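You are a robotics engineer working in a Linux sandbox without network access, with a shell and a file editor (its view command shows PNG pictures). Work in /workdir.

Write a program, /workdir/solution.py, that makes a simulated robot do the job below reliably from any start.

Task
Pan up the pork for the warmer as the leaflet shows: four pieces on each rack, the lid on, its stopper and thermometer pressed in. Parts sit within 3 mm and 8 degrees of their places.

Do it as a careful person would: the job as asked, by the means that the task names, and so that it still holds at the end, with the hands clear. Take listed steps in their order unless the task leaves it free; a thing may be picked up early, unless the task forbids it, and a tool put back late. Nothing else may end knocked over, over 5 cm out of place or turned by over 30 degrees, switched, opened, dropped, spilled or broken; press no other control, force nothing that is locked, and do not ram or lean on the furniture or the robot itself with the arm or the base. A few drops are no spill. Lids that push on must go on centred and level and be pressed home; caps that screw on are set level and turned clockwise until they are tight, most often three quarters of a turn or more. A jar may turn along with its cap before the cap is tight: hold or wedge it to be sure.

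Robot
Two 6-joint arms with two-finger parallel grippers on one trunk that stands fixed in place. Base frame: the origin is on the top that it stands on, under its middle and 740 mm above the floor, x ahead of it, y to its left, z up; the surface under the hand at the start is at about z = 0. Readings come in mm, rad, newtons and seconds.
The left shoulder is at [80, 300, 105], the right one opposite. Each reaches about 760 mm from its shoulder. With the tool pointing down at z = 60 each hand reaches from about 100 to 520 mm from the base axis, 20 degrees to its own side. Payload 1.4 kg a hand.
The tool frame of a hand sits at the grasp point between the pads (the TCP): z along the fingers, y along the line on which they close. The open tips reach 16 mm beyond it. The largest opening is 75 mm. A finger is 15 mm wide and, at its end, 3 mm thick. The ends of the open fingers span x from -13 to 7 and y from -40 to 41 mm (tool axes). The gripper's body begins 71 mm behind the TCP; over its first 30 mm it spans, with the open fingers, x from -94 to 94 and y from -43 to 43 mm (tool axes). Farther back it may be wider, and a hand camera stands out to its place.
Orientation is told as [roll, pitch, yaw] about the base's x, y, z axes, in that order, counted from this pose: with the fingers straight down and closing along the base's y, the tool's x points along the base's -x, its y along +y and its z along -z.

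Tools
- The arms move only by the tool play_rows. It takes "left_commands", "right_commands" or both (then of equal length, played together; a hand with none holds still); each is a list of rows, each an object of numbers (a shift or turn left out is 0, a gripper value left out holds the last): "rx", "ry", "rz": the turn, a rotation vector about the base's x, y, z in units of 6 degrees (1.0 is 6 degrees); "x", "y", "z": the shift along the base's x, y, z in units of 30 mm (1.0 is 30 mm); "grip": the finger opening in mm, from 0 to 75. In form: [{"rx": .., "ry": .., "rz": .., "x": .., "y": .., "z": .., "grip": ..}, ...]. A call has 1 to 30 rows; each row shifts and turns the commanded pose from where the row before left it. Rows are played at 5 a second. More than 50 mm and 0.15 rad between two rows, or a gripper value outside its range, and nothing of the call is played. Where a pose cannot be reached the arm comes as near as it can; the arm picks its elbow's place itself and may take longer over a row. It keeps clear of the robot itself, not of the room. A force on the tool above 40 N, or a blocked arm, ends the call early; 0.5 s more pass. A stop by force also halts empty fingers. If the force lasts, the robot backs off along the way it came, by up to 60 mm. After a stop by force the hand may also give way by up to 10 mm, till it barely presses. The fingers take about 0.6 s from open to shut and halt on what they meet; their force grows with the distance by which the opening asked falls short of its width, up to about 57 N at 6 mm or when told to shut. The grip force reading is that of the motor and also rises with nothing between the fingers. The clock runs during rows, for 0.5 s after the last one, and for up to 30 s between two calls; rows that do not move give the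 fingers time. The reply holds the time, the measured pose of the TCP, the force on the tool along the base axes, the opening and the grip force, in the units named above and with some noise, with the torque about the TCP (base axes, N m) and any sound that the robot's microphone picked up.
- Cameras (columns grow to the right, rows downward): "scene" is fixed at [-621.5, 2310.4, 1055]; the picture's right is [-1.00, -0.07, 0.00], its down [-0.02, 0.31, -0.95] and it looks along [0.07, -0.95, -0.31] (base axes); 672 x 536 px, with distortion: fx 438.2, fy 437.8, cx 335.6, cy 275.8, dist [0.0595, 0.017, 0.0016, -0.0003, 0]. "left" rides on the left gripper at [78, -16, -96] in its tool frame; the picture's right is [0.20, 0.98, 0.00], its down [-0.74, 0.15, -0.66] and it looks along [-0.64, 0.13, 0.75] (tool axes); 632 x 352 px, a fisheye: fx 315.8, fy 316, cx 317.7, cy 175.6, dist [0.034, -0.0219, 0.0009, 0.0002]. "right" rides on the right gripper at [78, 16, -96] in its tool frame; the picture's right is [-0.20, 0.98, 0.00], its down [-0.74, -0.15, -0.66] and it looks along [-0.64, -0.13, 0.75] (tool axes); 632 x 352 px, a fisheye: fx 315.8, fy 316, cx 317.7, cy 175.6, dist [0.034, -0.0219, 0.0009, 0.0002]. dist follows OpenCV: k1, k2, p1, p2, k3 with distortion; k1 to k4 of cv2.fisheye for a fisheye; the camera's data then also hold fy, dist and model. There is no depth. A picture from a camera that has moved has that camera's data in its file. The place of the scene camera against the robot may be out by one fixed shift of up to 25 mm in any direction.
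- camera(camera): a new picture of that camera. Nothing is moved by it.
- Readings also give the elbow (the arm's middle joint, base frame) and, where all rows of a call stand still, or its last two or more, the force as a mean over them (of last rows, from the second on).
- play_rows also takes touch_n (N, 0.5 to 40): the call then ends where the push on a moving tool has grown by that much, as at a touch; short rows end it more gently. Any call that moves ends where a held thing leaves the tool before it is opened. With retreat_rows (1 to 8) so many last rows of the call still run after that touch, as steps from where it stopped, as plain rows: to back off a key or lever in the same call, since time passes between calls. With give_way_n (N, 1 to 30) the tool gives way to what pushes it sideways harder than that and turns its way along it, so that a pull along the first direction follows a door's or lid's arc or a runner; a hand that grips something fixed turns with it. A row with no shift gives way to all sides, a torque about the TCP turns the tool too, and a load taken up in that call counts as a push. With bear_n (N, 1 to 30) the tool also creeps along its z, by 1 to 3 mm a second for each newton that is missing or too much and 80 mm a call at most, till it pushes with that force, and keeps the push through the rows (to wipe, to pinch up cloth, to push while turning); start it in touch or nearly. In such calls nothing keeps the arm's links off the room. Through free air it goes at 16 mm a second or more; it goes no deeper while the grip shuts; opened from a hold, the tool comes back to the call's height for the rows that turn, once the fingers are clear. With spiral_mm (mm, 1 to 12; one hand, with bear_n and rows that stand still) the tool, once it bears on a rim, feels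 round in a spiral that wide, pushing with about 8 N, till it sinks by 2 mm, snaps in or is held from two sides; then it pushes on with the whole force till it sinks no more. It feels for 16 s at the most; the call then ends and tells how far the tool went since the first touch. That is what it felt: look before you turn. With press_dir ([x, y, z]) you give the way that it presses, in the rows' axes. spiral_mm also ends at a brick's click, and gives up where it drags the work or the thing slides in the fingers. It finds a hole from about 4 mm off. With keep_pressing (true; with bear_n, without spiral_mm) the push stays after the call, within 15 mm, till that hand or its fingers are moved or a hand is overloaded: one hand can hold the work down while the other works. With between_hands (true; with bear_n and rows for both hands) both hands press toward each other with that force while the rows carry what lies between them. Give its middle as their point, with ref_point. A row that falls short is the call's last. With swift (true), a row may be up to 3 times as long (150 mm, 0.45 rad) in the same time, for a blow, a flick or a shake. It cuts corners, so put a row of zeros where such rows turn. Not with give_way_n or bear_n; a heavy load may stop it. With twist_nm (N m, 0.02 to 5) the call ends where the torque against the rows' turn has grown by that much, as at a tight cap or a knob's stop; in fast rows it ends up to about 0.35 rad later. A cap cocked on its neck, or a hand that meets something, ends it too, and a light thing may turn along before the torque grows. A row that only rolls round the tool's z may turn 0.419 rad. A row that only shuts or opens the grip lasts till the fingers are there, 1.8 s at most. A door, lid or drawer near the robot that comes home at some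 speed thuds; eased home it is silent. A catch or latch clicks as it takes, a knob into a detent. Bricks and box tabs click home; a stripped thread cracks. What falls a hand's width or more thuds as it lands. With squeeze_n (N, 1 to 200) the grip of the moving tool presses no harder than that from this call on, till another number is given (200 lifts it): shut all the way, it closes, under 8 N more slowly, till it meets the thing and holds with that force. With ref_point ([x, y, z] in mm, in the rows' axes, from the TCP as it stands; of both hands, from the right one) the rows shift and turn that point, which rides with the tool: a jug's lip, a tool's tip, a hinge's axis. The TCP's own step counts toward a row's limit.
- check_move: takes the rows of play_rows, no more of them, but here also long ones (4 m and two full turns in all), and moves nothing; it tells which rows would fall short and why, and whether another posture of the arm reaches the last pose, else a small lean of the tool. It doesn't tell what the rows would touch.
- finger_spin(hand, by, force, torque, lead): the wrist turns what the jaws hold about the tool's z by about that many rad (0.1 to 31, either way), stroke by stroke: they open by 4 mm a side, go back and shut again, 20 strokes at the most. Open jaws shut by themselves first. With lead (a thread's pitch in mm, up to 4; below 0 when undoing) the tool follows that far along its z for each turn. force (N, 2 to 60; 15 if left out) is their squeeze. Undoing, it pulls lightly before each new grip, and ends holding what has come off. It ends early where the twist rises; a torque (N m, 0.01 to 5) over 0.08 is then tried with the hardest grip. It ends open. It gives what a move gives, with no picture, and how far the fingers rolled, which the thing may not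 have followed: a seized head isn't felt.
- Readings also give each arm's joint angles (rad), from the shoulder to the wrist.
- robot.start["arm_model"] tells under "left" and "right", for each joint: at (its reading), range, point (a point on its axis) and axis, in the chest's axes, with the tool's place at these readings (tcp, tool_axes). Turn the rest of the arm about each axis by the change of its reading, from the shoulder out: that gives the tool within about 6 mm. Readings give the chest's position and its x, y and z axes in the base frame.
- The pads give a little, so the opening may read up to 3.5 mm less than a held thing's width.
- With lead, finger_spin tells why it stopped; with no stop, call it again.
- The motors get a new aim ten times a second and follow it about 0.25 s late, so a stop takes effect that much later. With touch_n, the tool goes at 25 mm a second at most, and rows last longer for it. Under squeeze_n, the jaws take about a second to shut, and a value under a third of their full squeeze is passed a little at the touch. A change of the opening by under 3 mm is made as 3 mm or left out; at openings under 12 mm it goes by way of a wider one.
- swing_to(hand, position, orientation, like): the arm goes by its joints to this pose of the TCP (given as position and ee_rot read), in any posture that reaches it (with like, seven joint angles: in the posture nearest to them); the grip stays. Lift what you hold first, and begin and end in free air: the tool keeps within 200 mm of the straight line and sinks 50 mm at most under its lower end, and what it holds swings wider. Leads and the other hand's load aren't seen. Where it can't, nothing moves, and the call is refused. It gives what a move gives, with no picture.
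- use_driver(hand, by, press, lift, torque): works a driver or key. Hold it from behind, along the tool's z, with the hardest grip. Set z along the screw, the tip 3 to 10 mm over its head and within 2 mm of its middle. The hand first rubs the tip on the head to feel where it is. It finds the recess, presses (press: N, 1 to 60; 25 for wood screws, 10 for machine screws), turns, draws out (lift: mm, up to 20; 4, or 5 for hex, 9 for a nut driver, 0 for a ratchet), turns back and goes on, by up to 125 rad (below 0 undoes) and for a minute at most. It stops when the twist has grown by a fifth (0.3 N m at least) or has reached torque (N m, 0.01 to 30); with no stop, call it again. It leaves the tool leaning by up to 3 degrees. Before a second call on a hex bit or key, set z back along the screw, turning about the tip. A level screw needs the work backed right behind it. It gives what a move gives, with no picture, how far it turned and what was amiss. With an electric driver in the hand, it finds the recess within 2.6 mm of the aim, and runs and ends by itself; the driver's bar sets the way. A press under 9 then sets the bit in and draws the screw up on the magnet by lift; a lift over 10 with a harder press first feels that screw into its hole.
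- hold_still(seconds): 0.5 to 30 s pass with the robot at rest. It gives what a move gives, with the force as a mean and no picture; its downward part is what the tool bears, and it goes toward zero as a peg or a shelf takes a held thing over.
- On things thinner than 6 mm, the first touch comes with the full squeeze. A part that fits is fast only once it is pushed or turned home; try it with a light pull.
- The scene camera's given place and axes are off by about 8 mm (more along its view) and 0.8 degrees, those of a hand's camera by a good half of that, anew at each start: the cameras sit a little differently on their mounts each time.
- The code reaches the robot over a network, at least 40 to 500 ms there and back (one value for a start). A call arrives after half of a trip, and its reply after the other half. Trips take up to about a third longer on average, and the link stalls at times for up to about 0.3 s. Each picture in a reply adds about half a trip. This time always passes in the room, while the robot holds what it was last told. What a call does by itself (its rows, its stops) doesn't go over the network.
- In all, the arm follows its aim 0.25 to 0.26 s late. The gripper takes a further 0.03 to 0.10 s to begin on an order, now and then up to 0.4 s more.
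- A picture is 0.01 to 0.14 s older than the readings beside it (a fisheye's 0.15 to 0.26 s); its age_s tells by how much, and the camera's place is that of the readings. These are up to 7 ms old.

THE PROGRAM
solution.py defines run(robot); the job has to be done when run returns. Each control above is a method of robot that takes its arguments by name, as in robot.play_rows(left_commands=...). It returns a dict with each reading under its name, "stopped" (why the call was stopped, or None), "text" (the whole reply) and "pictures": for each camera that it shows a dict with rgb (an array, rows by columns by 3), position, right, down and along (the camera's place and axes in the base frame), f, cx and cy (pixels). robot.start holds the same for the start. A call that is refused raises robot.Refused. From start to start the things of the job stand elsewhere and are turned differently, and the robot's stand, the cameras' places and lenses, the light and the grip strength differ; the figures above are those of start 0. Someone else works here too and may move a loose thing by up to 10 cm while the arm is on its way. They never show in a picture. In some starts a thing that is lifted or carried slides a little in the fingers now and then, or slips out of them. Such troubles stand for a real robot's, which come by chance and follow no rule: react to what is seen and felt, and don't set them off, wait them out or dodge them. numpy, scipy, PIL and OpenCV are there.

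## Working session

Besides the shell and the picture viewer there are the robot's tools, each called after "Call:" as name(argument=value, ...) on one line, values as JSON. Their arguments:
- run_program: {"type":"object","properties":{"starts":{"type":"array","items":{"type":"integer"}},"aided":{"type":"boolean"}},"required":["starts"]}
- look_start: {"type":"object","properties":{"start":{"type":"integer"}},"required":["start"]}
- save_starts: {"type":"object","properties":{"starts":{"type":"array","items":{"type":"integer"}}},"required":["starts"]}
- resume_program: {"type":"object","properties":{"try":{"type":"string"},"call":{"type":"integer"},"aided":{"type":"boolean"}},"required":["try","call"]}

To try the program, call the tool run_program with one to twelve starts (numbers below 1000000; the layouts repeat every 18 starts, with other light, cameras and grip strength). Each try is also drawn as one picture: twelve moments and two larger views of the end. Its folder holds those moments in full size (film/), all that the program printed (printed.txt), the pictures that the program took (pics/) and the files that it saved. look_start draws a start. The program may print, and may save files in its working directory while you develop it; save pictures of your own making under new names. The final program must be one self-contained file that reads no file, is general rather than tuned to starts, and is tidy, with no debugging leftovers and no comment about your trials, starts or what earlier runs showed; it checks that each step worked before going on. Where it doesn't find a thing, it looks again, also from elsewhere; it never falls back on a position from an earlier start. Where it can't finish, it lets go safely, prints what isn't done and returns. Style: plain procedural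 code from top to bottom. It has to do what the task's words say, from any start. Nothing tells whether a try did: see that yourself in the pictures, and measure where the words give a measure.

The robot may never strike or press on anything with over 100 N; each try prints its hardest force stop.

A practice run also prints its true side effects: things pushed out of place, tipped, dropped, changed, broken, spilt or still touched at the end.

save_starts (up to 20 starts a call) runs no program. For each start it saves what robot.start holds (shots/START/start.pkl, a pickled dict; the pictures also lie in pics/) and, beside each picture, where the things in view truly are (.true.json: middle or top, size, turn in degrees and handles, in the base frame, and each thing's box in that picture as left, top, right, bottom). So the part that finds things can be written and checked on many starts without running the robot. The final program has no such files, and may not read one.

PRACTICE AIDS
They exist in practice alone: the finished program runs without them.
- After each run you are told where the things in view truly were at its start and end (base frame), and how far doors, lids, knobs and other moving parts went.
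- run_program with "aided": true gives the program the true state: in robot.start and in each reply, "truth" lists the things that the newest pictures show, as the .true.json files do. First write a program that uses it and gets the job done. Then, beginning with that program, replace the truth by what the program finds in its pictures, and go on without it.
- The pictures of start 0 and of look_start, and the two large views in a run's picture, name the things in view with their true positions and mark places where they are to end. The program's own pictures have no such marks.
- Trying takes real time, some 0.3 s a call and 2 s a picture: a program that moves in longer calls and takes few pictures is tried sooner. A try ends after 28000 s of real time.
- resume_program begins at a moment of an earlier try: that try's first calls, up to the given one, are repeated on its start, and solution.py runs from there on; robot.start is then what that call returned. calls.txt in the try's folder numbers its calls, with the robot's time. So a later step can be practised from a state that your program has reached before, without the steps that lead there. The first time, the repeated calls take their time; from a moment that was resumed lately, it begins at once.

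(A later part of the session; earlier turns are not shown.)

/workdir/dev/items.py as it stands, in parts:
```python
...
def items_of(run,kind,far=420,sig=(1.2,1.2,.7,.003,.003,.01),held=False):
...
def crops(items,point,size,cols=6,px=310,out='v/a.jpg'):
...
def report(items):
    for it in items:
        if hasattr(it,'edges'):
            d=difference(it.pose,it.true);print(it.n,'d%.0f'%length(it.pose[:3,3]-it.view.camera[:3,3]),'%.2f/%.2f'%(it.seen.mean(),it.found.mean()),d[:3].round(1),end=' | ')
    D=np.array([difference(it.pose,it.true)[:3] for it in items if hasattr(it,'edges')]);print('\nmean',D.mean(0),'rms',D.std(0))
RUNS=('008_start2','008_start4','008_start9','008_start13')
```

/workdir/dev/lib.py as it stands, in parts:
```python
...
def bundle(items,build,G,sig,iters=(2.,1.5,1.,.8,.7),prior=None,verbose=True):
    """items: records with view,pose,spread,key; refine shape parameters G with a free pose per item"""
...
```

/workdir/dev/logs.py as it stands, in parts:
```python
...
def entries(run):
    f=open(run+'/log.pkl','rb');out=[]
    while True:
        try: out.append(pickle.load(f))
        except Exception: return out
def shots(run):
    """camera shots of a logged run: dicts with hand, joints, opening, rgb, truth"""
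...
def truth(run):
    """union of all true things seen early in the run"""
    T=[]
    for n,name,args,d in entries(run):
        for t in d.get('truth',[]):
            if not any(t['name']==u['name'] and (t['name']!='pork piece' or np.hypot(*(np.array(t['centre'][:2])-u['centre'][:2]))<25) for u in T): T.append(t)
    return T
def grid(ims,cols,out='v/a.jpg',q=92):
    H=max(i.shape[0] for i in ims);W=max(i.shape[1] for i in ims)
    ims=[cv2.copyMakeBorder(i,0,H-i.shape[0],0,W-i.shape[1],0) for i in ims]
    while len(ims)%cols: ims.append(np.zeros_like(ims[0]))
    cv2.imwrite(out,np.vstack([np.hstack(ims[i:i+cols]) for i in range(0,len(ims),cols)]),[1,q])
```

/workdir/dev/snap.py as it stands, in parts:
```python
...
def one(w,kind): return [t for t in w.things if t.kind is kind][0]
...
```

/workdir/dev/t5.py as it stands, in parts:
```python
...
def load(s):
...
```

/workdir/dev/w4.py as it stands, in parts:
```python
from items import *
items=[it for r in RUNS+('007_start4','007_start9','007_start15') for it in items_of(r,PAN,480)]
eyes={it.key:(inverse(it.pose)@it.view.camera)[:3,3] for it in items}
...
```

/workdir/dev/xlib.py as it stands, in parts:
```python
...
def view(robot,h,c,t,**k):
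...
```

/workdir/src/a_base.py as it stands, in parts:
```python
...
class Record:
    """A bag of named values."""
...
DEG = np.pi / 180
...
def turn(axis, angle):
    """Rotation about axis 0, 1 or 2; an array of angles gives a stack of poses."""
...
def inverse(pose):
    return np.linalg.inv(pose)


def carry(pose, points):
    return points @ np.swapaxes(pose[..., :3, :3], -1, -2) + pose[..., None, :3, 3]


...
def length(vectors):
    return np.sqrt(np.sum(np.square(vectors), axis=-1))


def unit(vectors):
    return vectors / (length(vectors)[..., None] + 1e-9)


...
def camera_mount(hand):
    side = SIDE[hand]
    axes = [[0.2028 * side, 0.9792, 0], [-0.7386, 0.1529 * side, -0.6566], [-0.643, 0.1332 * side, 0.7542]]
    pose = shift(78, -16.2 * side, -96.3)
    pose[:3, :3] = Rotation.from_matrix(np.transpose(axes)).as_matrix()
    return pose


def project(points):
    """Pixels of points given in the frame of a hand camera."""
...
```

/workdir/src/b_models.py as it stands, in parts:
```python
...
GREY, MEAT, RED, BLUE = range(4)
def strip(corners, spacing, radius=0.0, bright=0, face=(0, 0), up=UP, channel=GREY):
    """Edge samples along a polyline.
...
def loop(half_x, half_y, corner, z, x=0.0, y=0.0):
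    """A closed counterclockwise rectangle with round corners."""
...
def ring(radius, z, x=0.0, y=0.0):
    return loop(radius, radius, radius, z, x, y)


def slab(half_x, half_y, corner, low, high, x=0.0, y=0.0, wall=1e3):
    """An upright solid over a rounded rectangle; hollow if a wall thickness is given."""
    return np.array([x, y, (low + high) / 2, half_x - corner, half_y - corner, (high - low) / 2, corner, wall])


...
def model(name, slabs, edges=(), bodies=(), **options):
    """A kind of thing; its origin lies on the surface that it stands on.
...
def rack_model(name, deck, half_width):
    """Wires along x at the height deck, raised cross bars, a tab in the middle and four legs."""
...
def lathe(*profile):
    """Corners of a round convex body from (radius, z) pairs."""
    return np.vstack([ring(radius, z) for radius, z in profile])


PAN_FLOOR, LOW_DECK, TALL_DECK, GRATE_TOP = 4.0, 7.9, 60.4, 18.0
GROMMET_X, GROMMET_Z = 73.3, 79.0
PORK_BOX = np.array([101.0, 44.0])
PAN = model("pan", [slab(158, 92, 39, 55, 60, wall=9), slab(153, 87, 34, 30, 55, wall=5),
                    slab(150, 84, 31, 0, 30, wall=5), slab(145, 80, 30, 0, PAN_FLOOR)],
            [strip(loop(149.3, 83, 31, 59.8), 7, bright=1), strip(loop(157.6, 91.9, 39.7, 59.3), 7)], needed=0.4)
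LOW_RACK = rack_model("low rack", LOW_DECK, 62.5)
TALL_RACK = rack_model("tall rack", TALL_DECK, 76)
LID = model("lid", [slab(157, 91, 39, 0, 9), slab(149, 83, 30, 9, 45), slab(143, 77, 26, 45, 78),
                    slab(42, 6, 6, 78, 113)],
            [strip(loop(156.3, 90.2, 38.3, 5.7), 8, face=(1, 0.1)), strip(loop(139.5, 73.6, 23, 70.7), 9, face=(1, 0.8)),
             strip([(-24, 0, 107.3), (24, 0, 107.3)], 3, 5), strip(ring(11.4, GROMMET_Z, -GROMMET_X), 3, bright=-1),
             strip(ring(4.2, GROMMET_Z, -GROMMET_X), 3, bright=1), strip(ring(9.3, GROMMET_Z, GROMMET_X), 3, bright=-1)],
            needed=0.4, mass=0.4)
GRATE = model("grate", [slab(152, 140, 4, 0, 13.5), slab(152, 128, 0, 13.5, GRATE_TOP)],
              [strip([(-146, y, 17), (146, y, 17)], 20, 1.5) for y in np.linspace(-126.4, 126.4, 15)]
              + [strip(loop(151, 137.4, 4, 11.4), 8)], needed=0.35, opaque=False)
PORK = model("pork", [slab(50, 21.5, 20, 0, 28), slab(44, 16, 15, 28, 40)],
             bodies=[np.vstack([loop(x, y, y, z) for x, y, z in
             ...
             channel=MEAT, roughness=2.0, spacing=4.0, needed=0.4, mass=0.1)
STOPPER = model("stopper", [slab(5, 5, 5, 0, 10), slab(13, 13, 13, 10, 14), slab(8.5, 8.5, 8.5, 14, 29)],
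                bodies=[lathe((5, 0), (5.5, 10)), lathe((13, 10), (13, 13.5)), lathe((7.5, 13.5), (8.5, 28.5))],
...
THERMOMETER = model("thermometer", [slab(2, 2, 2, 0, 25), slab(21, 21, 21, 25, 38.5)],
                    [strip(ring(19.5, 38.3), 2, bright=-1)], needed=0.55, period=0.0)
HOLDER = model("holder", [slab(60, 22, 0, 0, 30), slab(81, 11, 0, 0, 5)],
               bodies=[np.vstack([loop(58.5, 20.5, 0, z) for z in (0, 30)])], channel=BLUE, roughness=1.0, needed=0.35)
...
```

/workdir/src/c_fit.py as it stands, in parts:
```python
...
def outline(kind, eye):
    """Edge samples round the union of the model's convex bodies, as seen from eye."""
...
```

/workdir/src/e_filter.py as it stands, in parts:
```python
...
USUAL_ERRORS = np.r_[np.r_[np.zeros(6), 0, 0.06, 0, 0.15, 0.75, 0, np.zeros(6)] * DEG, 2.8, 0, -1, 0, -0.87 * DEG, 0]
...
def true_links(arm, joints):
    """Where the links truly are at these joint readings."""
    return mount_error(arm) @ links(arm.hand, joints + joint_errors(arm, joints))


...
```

View /workdir/v/a.jpg

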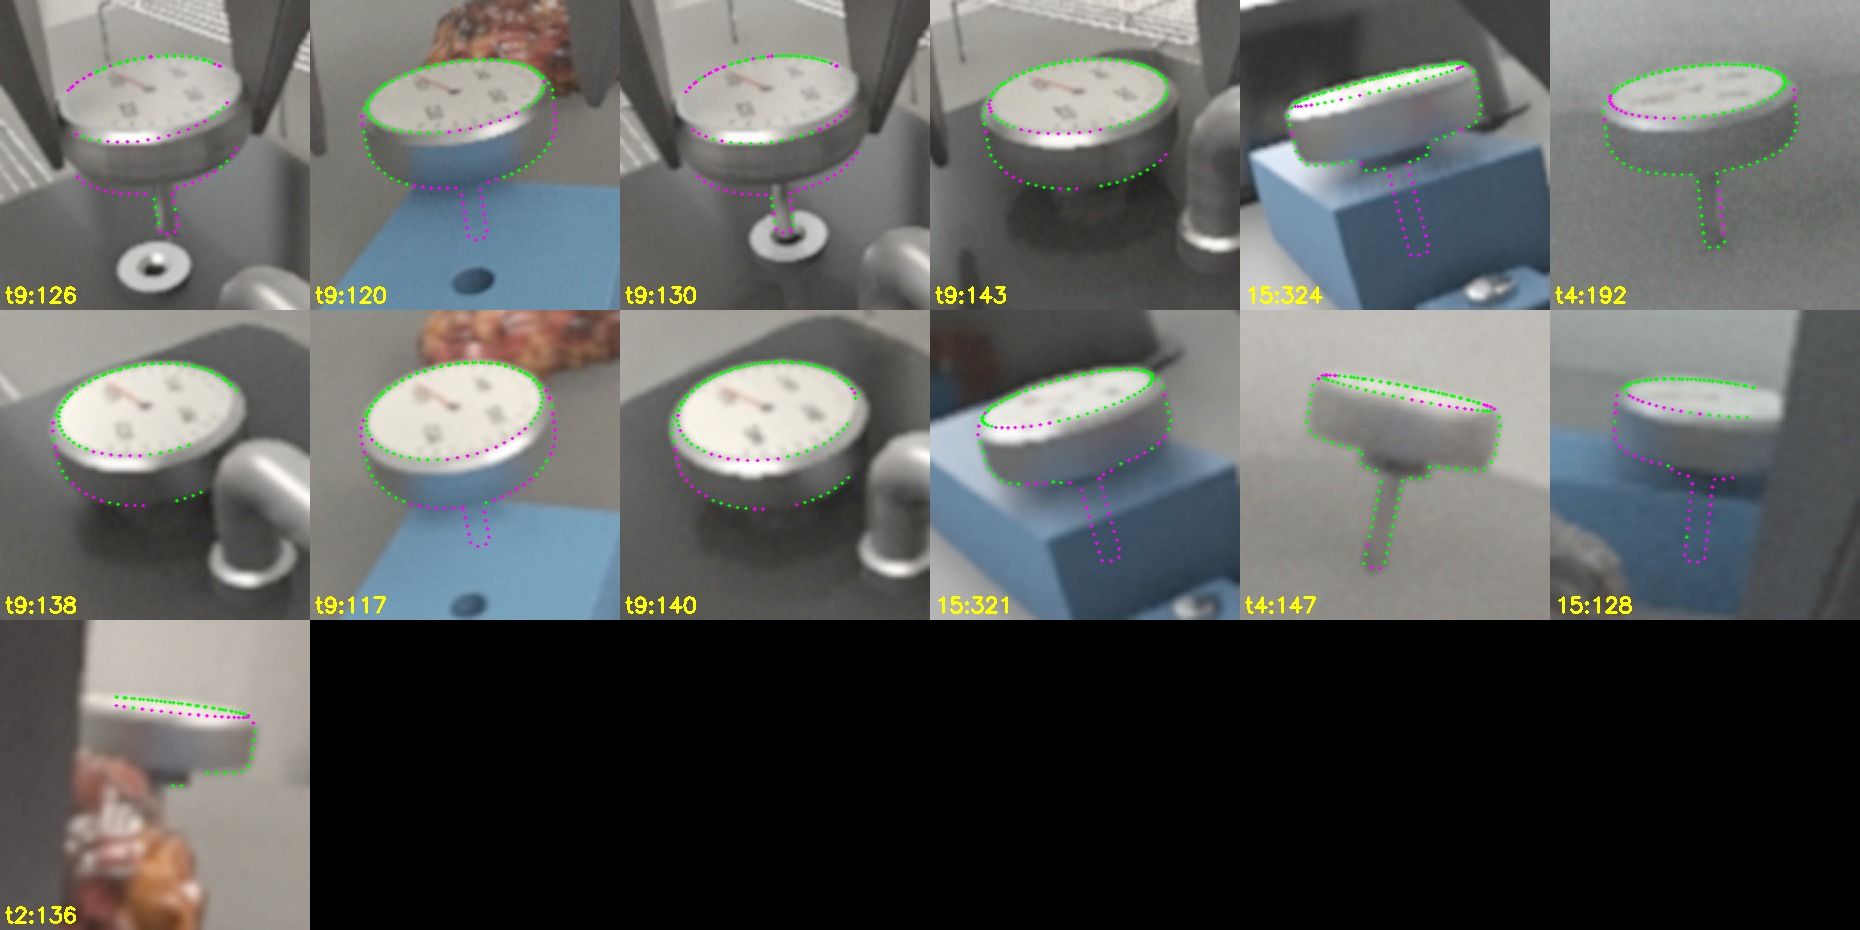

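```bash
cd /workdir; cat > dev/w6.py <<'E'
from items import *
items=[it for r in RUNS+('007_start4','007_start9','007_start15') for it in items_of(r,THERMOMETER,330)]
for it in items:
    w=it.w0;it.screens.append((one(w,HOLDER).pose,HOLDER.slabs))
items+=[it for it in items_of('008_start9',THERMOMETER,330,sig=(2.5,2.5,2,.03,.03,.01),held=True)]
eyes={it.key:(inverse(it.pose)@it.view.camera)[:3,3] for it in items}
def build(G,key):
    k=Record(bodies=[lathe((2.2,0),(2.2,22)),lathe((7.5,21),(7.5,26)),lathe((G['r0'],G['z0']),(21,G['z1']),(21,G['z2']),(G['r3'],G['z3']))],spacing=2.5,channel=GREY)
    return np.vstack([strip(ring(G['rd'],G['zd']),2*np.pi*G['rd']/48,bright=-1,face=(-1,.3)),strip(ring(G['re'],G['ze']),2*np.pi*G['re']/48,bright=-1,face=(1,-.1))]+outline(k,eyes[key]))
G=dict(r0=20,z0=25.6,z1=28,z2=35.5,rd=19.1,zd=37.5,re=20.8,ze=35.5,r3=19.3,z3=37.5)
G=bundle(items,build,G,{'*':1.},iters=(3,3,2,2,1.5,1.5,1,1,.8,.7))
report(items);crops(sorted(items,key=lambda it:length(eyes[it.key]))[:36],(0,0,22),70,px=250,cols=7)
E
OMP_NUM_THREADS=1 python3 dev/w6.py | sed 's/np.float64//g' | cut -c1-1500
```

```text
3 0.754; 3 0.846; 2 0.811; 2 0.835; 1.5 0.814; 1.5 0.83; 1 0.797; 1 0.805; 0.8 0.782; 0.7 0.768; {'r0': 19.7, 'z0': 25.54, 'z1': 27.63, 'z2': 35.51, 'rd': 19.08, 'zd': 37.71, 're': 21.09, 'ze': 35.67, 'r3': 19.09, 'z3': 37.69}
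t2:136 d311 0.34/0.84 [-0.9 -0.2  0.4] | t4:147 d291 0.65/0.61 [ 2.4  1.9 -0.7] | t4:192 d209 0.70/0.75 [ 0.1 -1.  -2.2] | t9:117 d221 0.59/0.79 [-0.6 -0.9 -0.2] | t9:120 d154 0.54/0.72 [-1.1  0.9 -0.2] | t9:138 d215 0.51/0.82 [-0.   0.5  0.8] | t9:140 d222 0.55/0.81 [-0.2  0.6  0.8] | t9:143 d159 0.56/0.77 [ 0.1  0.4 -0.9] | 15:128 d308 0.30/0.81 [-0.8  0.4 -1.3] | 15:321 d266 0.57/0.80 [0.2 0.6 1.7] | 15:324 d205 0.46/0.89 [-0.1 -1.2 -0.3] | t9:126 d153 0.47/0.65 [-0.  -1.1  0.7] | t9:130 d154 0.47/0.71 [-0.5 -1.2  1.5] | 
mean [-0.11 -0.02  0.02] rms [0.83 0.94 1.06]
```

View /workdir/v/a.jpg

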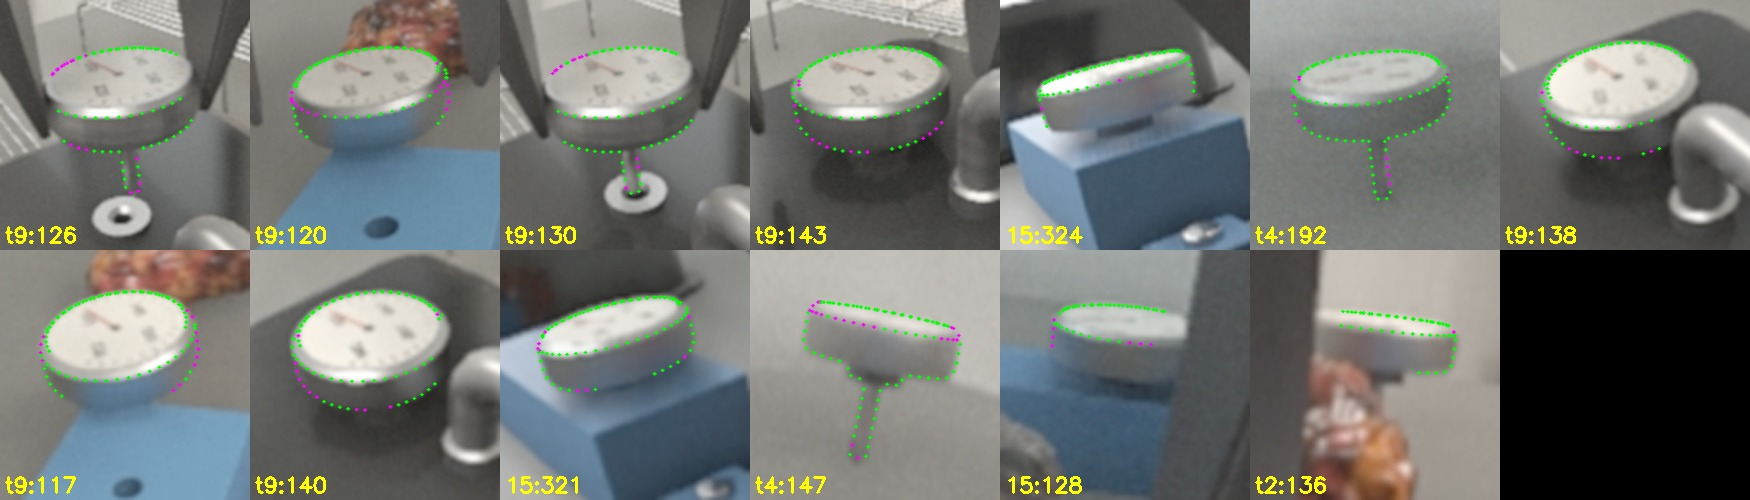

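```bash
cd /workdir; python3 - <<'E'
s=open('src/b_models.py').read()
a=s.index("PAN_FLOOR, LOW_DECK");b=s.index("GRATE = model")
s=s[:a]+'''PAN_FLOOR, LOW_DECK, TALL_DECK, GRATE_TOP = 4.0, 7.9, 60.4, 18.0
GROMMET_X, GROMMET_Z, HANDLE_Z = 73.5, 78.5, 105.0
PORK_BOX = np.array([101.0, 44.0])
PAN = model("pan", [slab(158, 92, 39, 55, 60, wall=9), slab(151, 86, 34, 0, 55, wall=5), slab(145, 80, 30, 0, PAN_FLOOR)],
            [strip(loop(149.3, 83, 31, 59.8), 7, bright=1), strip(loop(157.6, 91.9, 39.7, 59.3), 7),
             strip(loop(146.6, 81.4, 29.6, 2.2), 7, bright=1, face=(1, -0.25))], needed=0.4)
LOW_RACK = rack_model("low rack", LOW_DECK, 62.5)
TALL_RACK = rack_model("tall rack", TALL_DECK, 76)
LID = model("lid", [slab(157, 91, 39, 0, 8), slab(148, 82, 30, 8, 40), slab(145, 79, 27, 40, 68), slab(137, 71, 20, 68, 76),
                    slab(40, 6, 6, 99, 112), slab(6, 6, 6, 76, 99, -34), slab(6, 6, 6, 76, 99, 34)],
            [strip([(-24, 0, HANDLE_Z), (24, 0, HANDLE_Z)], 3, 6)]
            + [strip(ring(8, 80.2, x), 3, bright=-1, face=(1, 0.1)) for x in (-34, 34)]
            + [strip(ring(radius, z, side * GROMMET_X), spacing, bright=bright) for side, radius, z, spacing, bright in
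               ((-1, 11.3, GROMMET_Z, 3, -1), (-1, 6, 77.2, 2.4, 1), (1, 9.1, GROMMET_Z, 3, -1), (1, 2.6, 77.2, 1.6, 1))],
            [loop(157, 91.2, 39.5, 5.5),
             np.vstack([loop(144.6 + more, 78.7 + more, 27 + more, z) for more, z in ((3.9, 7), (0, 59), (-2.8, 65.7), (-14, 74.7))])],
            spacing=7.0, needed=0.4, mass=0.45)
'''+s[b:]
a=s.index("STOPPER = model");b=s.index("HOLDER = model")
s=s[:a]+'''STOPPER = model("stopper", [slab(5.3, 5.3, 5.3, 0, 8), slab(13, 13, 13, 8, 12), slab(8.5, 8.5, 8.5, 12, 28.5)],
                bodies=[lathe((4.6, 0), (5.3, 1), (5.3, 7.9)), lathe((12.7, 7.9), (12.7, 10.8), (7.5, 13)),
                        lathe((7.5, 13), (8.5, 25.8), (7.1, 27.7))], channel=RED, spacing=1.5, period=0.0)
THERMOMETER = model("thermometer", [slab(2.2, 2.2, 2.2, 0, 21.5), slab(7.5, 7.5, 7.5, 21.5, 25.5), slab(21, 21, 21, 25.5, 38)],
                    [strip(ring(19.1, 37.7), 2.5, bright=-1, face=(-1, 0.3)), strip(ring(21, 35.6), 2.5, bright=-1, face=(1, -0.1))],
                    [lathe((2.2, 0), (2.2, 22)), lathe((7.5, 21.5), (7.5, 26)), lathe((19.7, 25.5), (21, 27.6), (21, 35.5), (19.1, 37.7))],
                    spacing=2.5, needed=0.5, period=0.0)
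'''+s[b:]
open('src/b_models.py','w').write(s)
E
cat > dev/w7.py <<'E'
from lib import *
import sys
ims=[]
for run in sys.argv[1:]:
    S=shots('runs/'+run)
    for s in S[:1]: pass
    T=truth('runs/'+run)
    print(run,[(t['centre'],t['tilt'],t['yaw'],t['foot_top_z'],t['size']) for t in T if t['name']=='pork piece' and t['tilt']>40])
E
python3 dev/w7.py 006_start1 006_start6 006_start9 006_start12 006_start7 006_start16; grep -n "tilt [0-9]*/12[0-9]\|tilt 12[0-9]" runs/007_start9/dev.txt | cut -c1-200 | head; python3 - <<'E'
import json,glob
d=json.load(open(glob.glob('/workdir/shots/9/pics/*right*.true.json')[0]));print(str(d)[:600])
E
```

```text
006_start1 [([231.0, -313.0, 22.0], 124, -23.0, [-8.0, 51.0], [101.0, 44.0, 40.0])]
006_start6 [([219.0, -304.0, 22.0], 124, -19.0, [-8.0, 51.0], [101.0, 44.0, 40.0])]
006_start9 [([191.0, -505.0, 22.0], 124, 171.0, [-8.0, 51.0], [101.0, 44.0, 40.0])]
006_start12 [([154.0, -178.0, 22.0], 124, -103.0, [-8.0, 51.0], [101.0, 44.0, 40.0]), ([521.0, -269.0, 22.0], 124, 66.0, [-8.0, 51.0], [101.0, 44.0, 40.0])]
006_start7 [([525.0, 64.0, 22.0], 88, 1.0, [-1.0, 45.0], [101.0, 44.0, 40.0])]
006_start16 [([260.0, -304.0, 22.0], 88, 14.0, [-1.0, 44.0], [101.0, 44.0, 40.0])]
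13:[42 75s]     pork [ 198. -501.   11.] -9 err [-1.   3.   9.4] yaw 0.2 tilt 4/124
{'time_s': 0.0, 'things': [{'name': 'small roaster pan', 'centre': [199.0, 43.0, 30.0], 'size': [316.0, 184.0, 60.0], 'yaw': 88.0, 'tilt': 0, 'foot_top_z': [0.0, 60.0], 'box': [539, -138, 619, -70]}, {'name': 'low pan rack', 'centre': [189.0, 378.0, 21.0], 'size': [272.0, 125.0, 41.0], 'yaw': -91.0, 'tilt': 0, 'foot_top_z': [0.0, 41.0]}, {'name': 'tall pan rack', 'centre': [466.0, 420.0, 47.0], 'size': [272.0, 152.0, 93.0], 'yaw': -84.0, 'tilt': 0, 'foot_top_z': [0.0, 93.0]}, {'name': 'pork piece', 'centre': [256.0, -197.0, 38.0], 'size': [101.0, 44.0, 40.0], 'yaw': -10.0, 'tilt': 0, 'foot_top
```

```bash
cd /workdir; cat > dev/w8.py <<'E'
# crops of rolled pieces in survey pictures
from lib import *
import sys
ims=[]
for run in ('006_start1','006_start6','006_start9','006_start12','006_start7','006_start16'):
    S=shots('runs/'+run);T=truth('runs/'+run)
    for t in [t for t in T if t['name']=='pork piece' and t['tilt']>40]:
        c=[]
        for s in S:
            arm=Record(hand=s['hand'],errors=USUAL_ERRORS.copy(),held=None);cam=true_links(arm,s['joints'])[6]@camera_mount(s['hand'])
            P=carry(inverse(cam),np.array([t['centre']]));u=project(P)[0]
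            if P[0,2]>0 and 40<u[0]<590 and 30<u[1]<320: c.append((length(P[0]),u,s,cam))
        row=[]
        for d,u,s,cam in sorted(c,key=lambda x:x[0])[:6]:
            n=int(190*316/d);im=cv2.resize(cv2.getRectSubPix(s['rgb'][...,::-1].copy(),(n,n),tuple(map(float,u))),(300,300),interpolation=cv2.INTER_CUBIC)
            e=turn(2,-t['yaw']*DEG)[:3,:3]@unit(cam[:3,3]-t['centre']);im=(255*(im/255)**.7).astype(np.uint8)
            cv2.putText(im,f"{run[9:]} {t['tilt']} {e.round(1)}",(3,292),0,.55,(0,255,255),1);row.append(im)
        ims+=row+[np.zeros((300,300,3),np.uint8)]*(6-len(row))
grid(ims,6)
E
python3 dev/w8.py
```

```text
(no output)
```

View /workdir/v/a.jpg

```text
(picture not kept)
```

```bash
cd /workdir; python3 - <<'E'
import sys; sys.path.insert(0,'dev')
from logs import *
for r in sorted(glob.glob('runs/00[78]*')):
    print(r,[(n,l) for n,_,a,d in entries(r) for l in d.get('text','').split('\n') if 'heard' in l or (l.startswith('stopped') and 'row' in l)])
E
grep -h "held" runs/007*/dev.txt | awk '{print $4}' | sort | uniq -c; cat dev/t1.py | head -45
```

```text
runs/007_start15 [(330, 'stopped in row 5 (right hand): the held thing left the tool; the commanded pose is now the measured one')]
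runs/007_start4 []
runs/007_start9 []
runs/008_start13 [(121, 'stopped in row 1 (right hand): the force on the tool passed its limit at 40 N (the readings are from after the stop); the commanded pose is now the measured one')]
runs/008_start2 []
runs/008_start4 []
runs/008_start9 [(134, 'heard: snap'), (134, 'stopped in row 10 (right hand): it sank and bears again, or is held from two sides; the commanded pose is now the measured one')]
      1 False
     49 True
      1 arm
      1 stopped
# offline survey test on logged runs
from lib import *
import lib,sys,time
NAME={'pan':'small roaster pan','low rack':'low pan rack','tall rack':'tall pan rack','lid':'domed pan lid','grate':'cooling grate','pork':'pork piece','stopper':'vent stopper','thermometer':'pan thermometer','leaflet':'leaflet'}
def replay(run,upto=42):
    L=entries(run);S={v['n']:v for v in shots(run)}
    rob=Record(start=L[0][3]);w=new_world(rob);V=[]
    for n,name,a,d in L[1:]:
        if len(V)==20: break
        if 'left_position' in d: note(w,d)
        if n in S:
            rob.camera=lambda camera:{'pictures':{camera:{'rgb':S[n]['rgb']}}};arm=w.arms[S[n]['hand']];v=take_view(w,arm);v.n=n;v.rgb=S[n]['rgb'];V.append(v)
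            if arm.opening>70: f=find_camera_mount(arm,v);v.mount=(round(f.score,2),round(f.surprise))
    return w,V
def gauge(w,T):
    A=[];B=[]
    for t in w.things:
        if t.pose is not None and t.kind in(PAN,GRATE,LOW_RACK,TALL_RACK,LID): A.append(t.pose[:2,3]);B.append([u for u in T if u['name']==NAME[t.kind.name]][0]['centre'][:2])
    A=np.array(A);B=np.array(B);a=A-A.mean(0);b=B-B.mean(0);th=np.arctan2((a[:,0]*b[:,1]-a[:,1]*b[:,0]).sum(),(a*b).sum());return shift(*B.mean(0))@turn(2,th)@shift(*-A.mean(0))
ERR=[]
def compare(w,T,verbose=True):
    G=gauge(w,T);out=''
    for t in w.things:
        if t.pose is None: out+=f' MISSING {t.kind.name} |';continue
        if t.kind is HOLDER: continue
        p=G@t.pose;c=middle(t.kind,p);us=[u for u in T if u['name']==NAME[t.kind.name]]
        if not us: out+=f' notruth {t.kind.name} {c} |';continue
        u=min(us,key=lambda u:length(c-u['centre']));e=turn(2,-heading(p))[:3,:3]@(c-u['centre']);dy=((heading(p)/DEG-u['yaw']+90)%180-90)*(t.kind.period>0)
        dt=np.arccos(min(p[2,2],1))/DEG-u['tilt']
        if t.kind is PORK and u['tilt']<3: ERR.append([*e,dy,dt])
        bad=np.abs(e).max()>(3 if t.kind is not LEAFLET else 10) or abs(dy)>4 or 6<abs(dt)<60
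        if bad or verbose: out+=f" {t.kind.name[:4]} {e.round(1)} {dy:.1f} t{u['tilt']}/{u['tilt']+dt:.0f} |"
    return out
def surveyed(run):
    w,V=replay(run);tours=[V,[]];lib.tour=lambda w,stray=0:tours.pop(0);survey(w);return w,V,truth(run)
if __name__=='__main__':
  for s in sys.argv[1:]:
    run='runs/'+s if 'start' in s else f'runs/006_start{s}';t0=time.process_time();w,V,T=surveyed(run)
    print(s,round(time.process_time()-t0),compare(w,T,len(sys.argv)==2),flush=True)
    pickle.dump((w.arms,w.things,w.spread),open(f'/tmp/world{s}.pkl','wb'))
  print('pork rms',np.sqrt(np.mean(np.square(ERR),0)))
```

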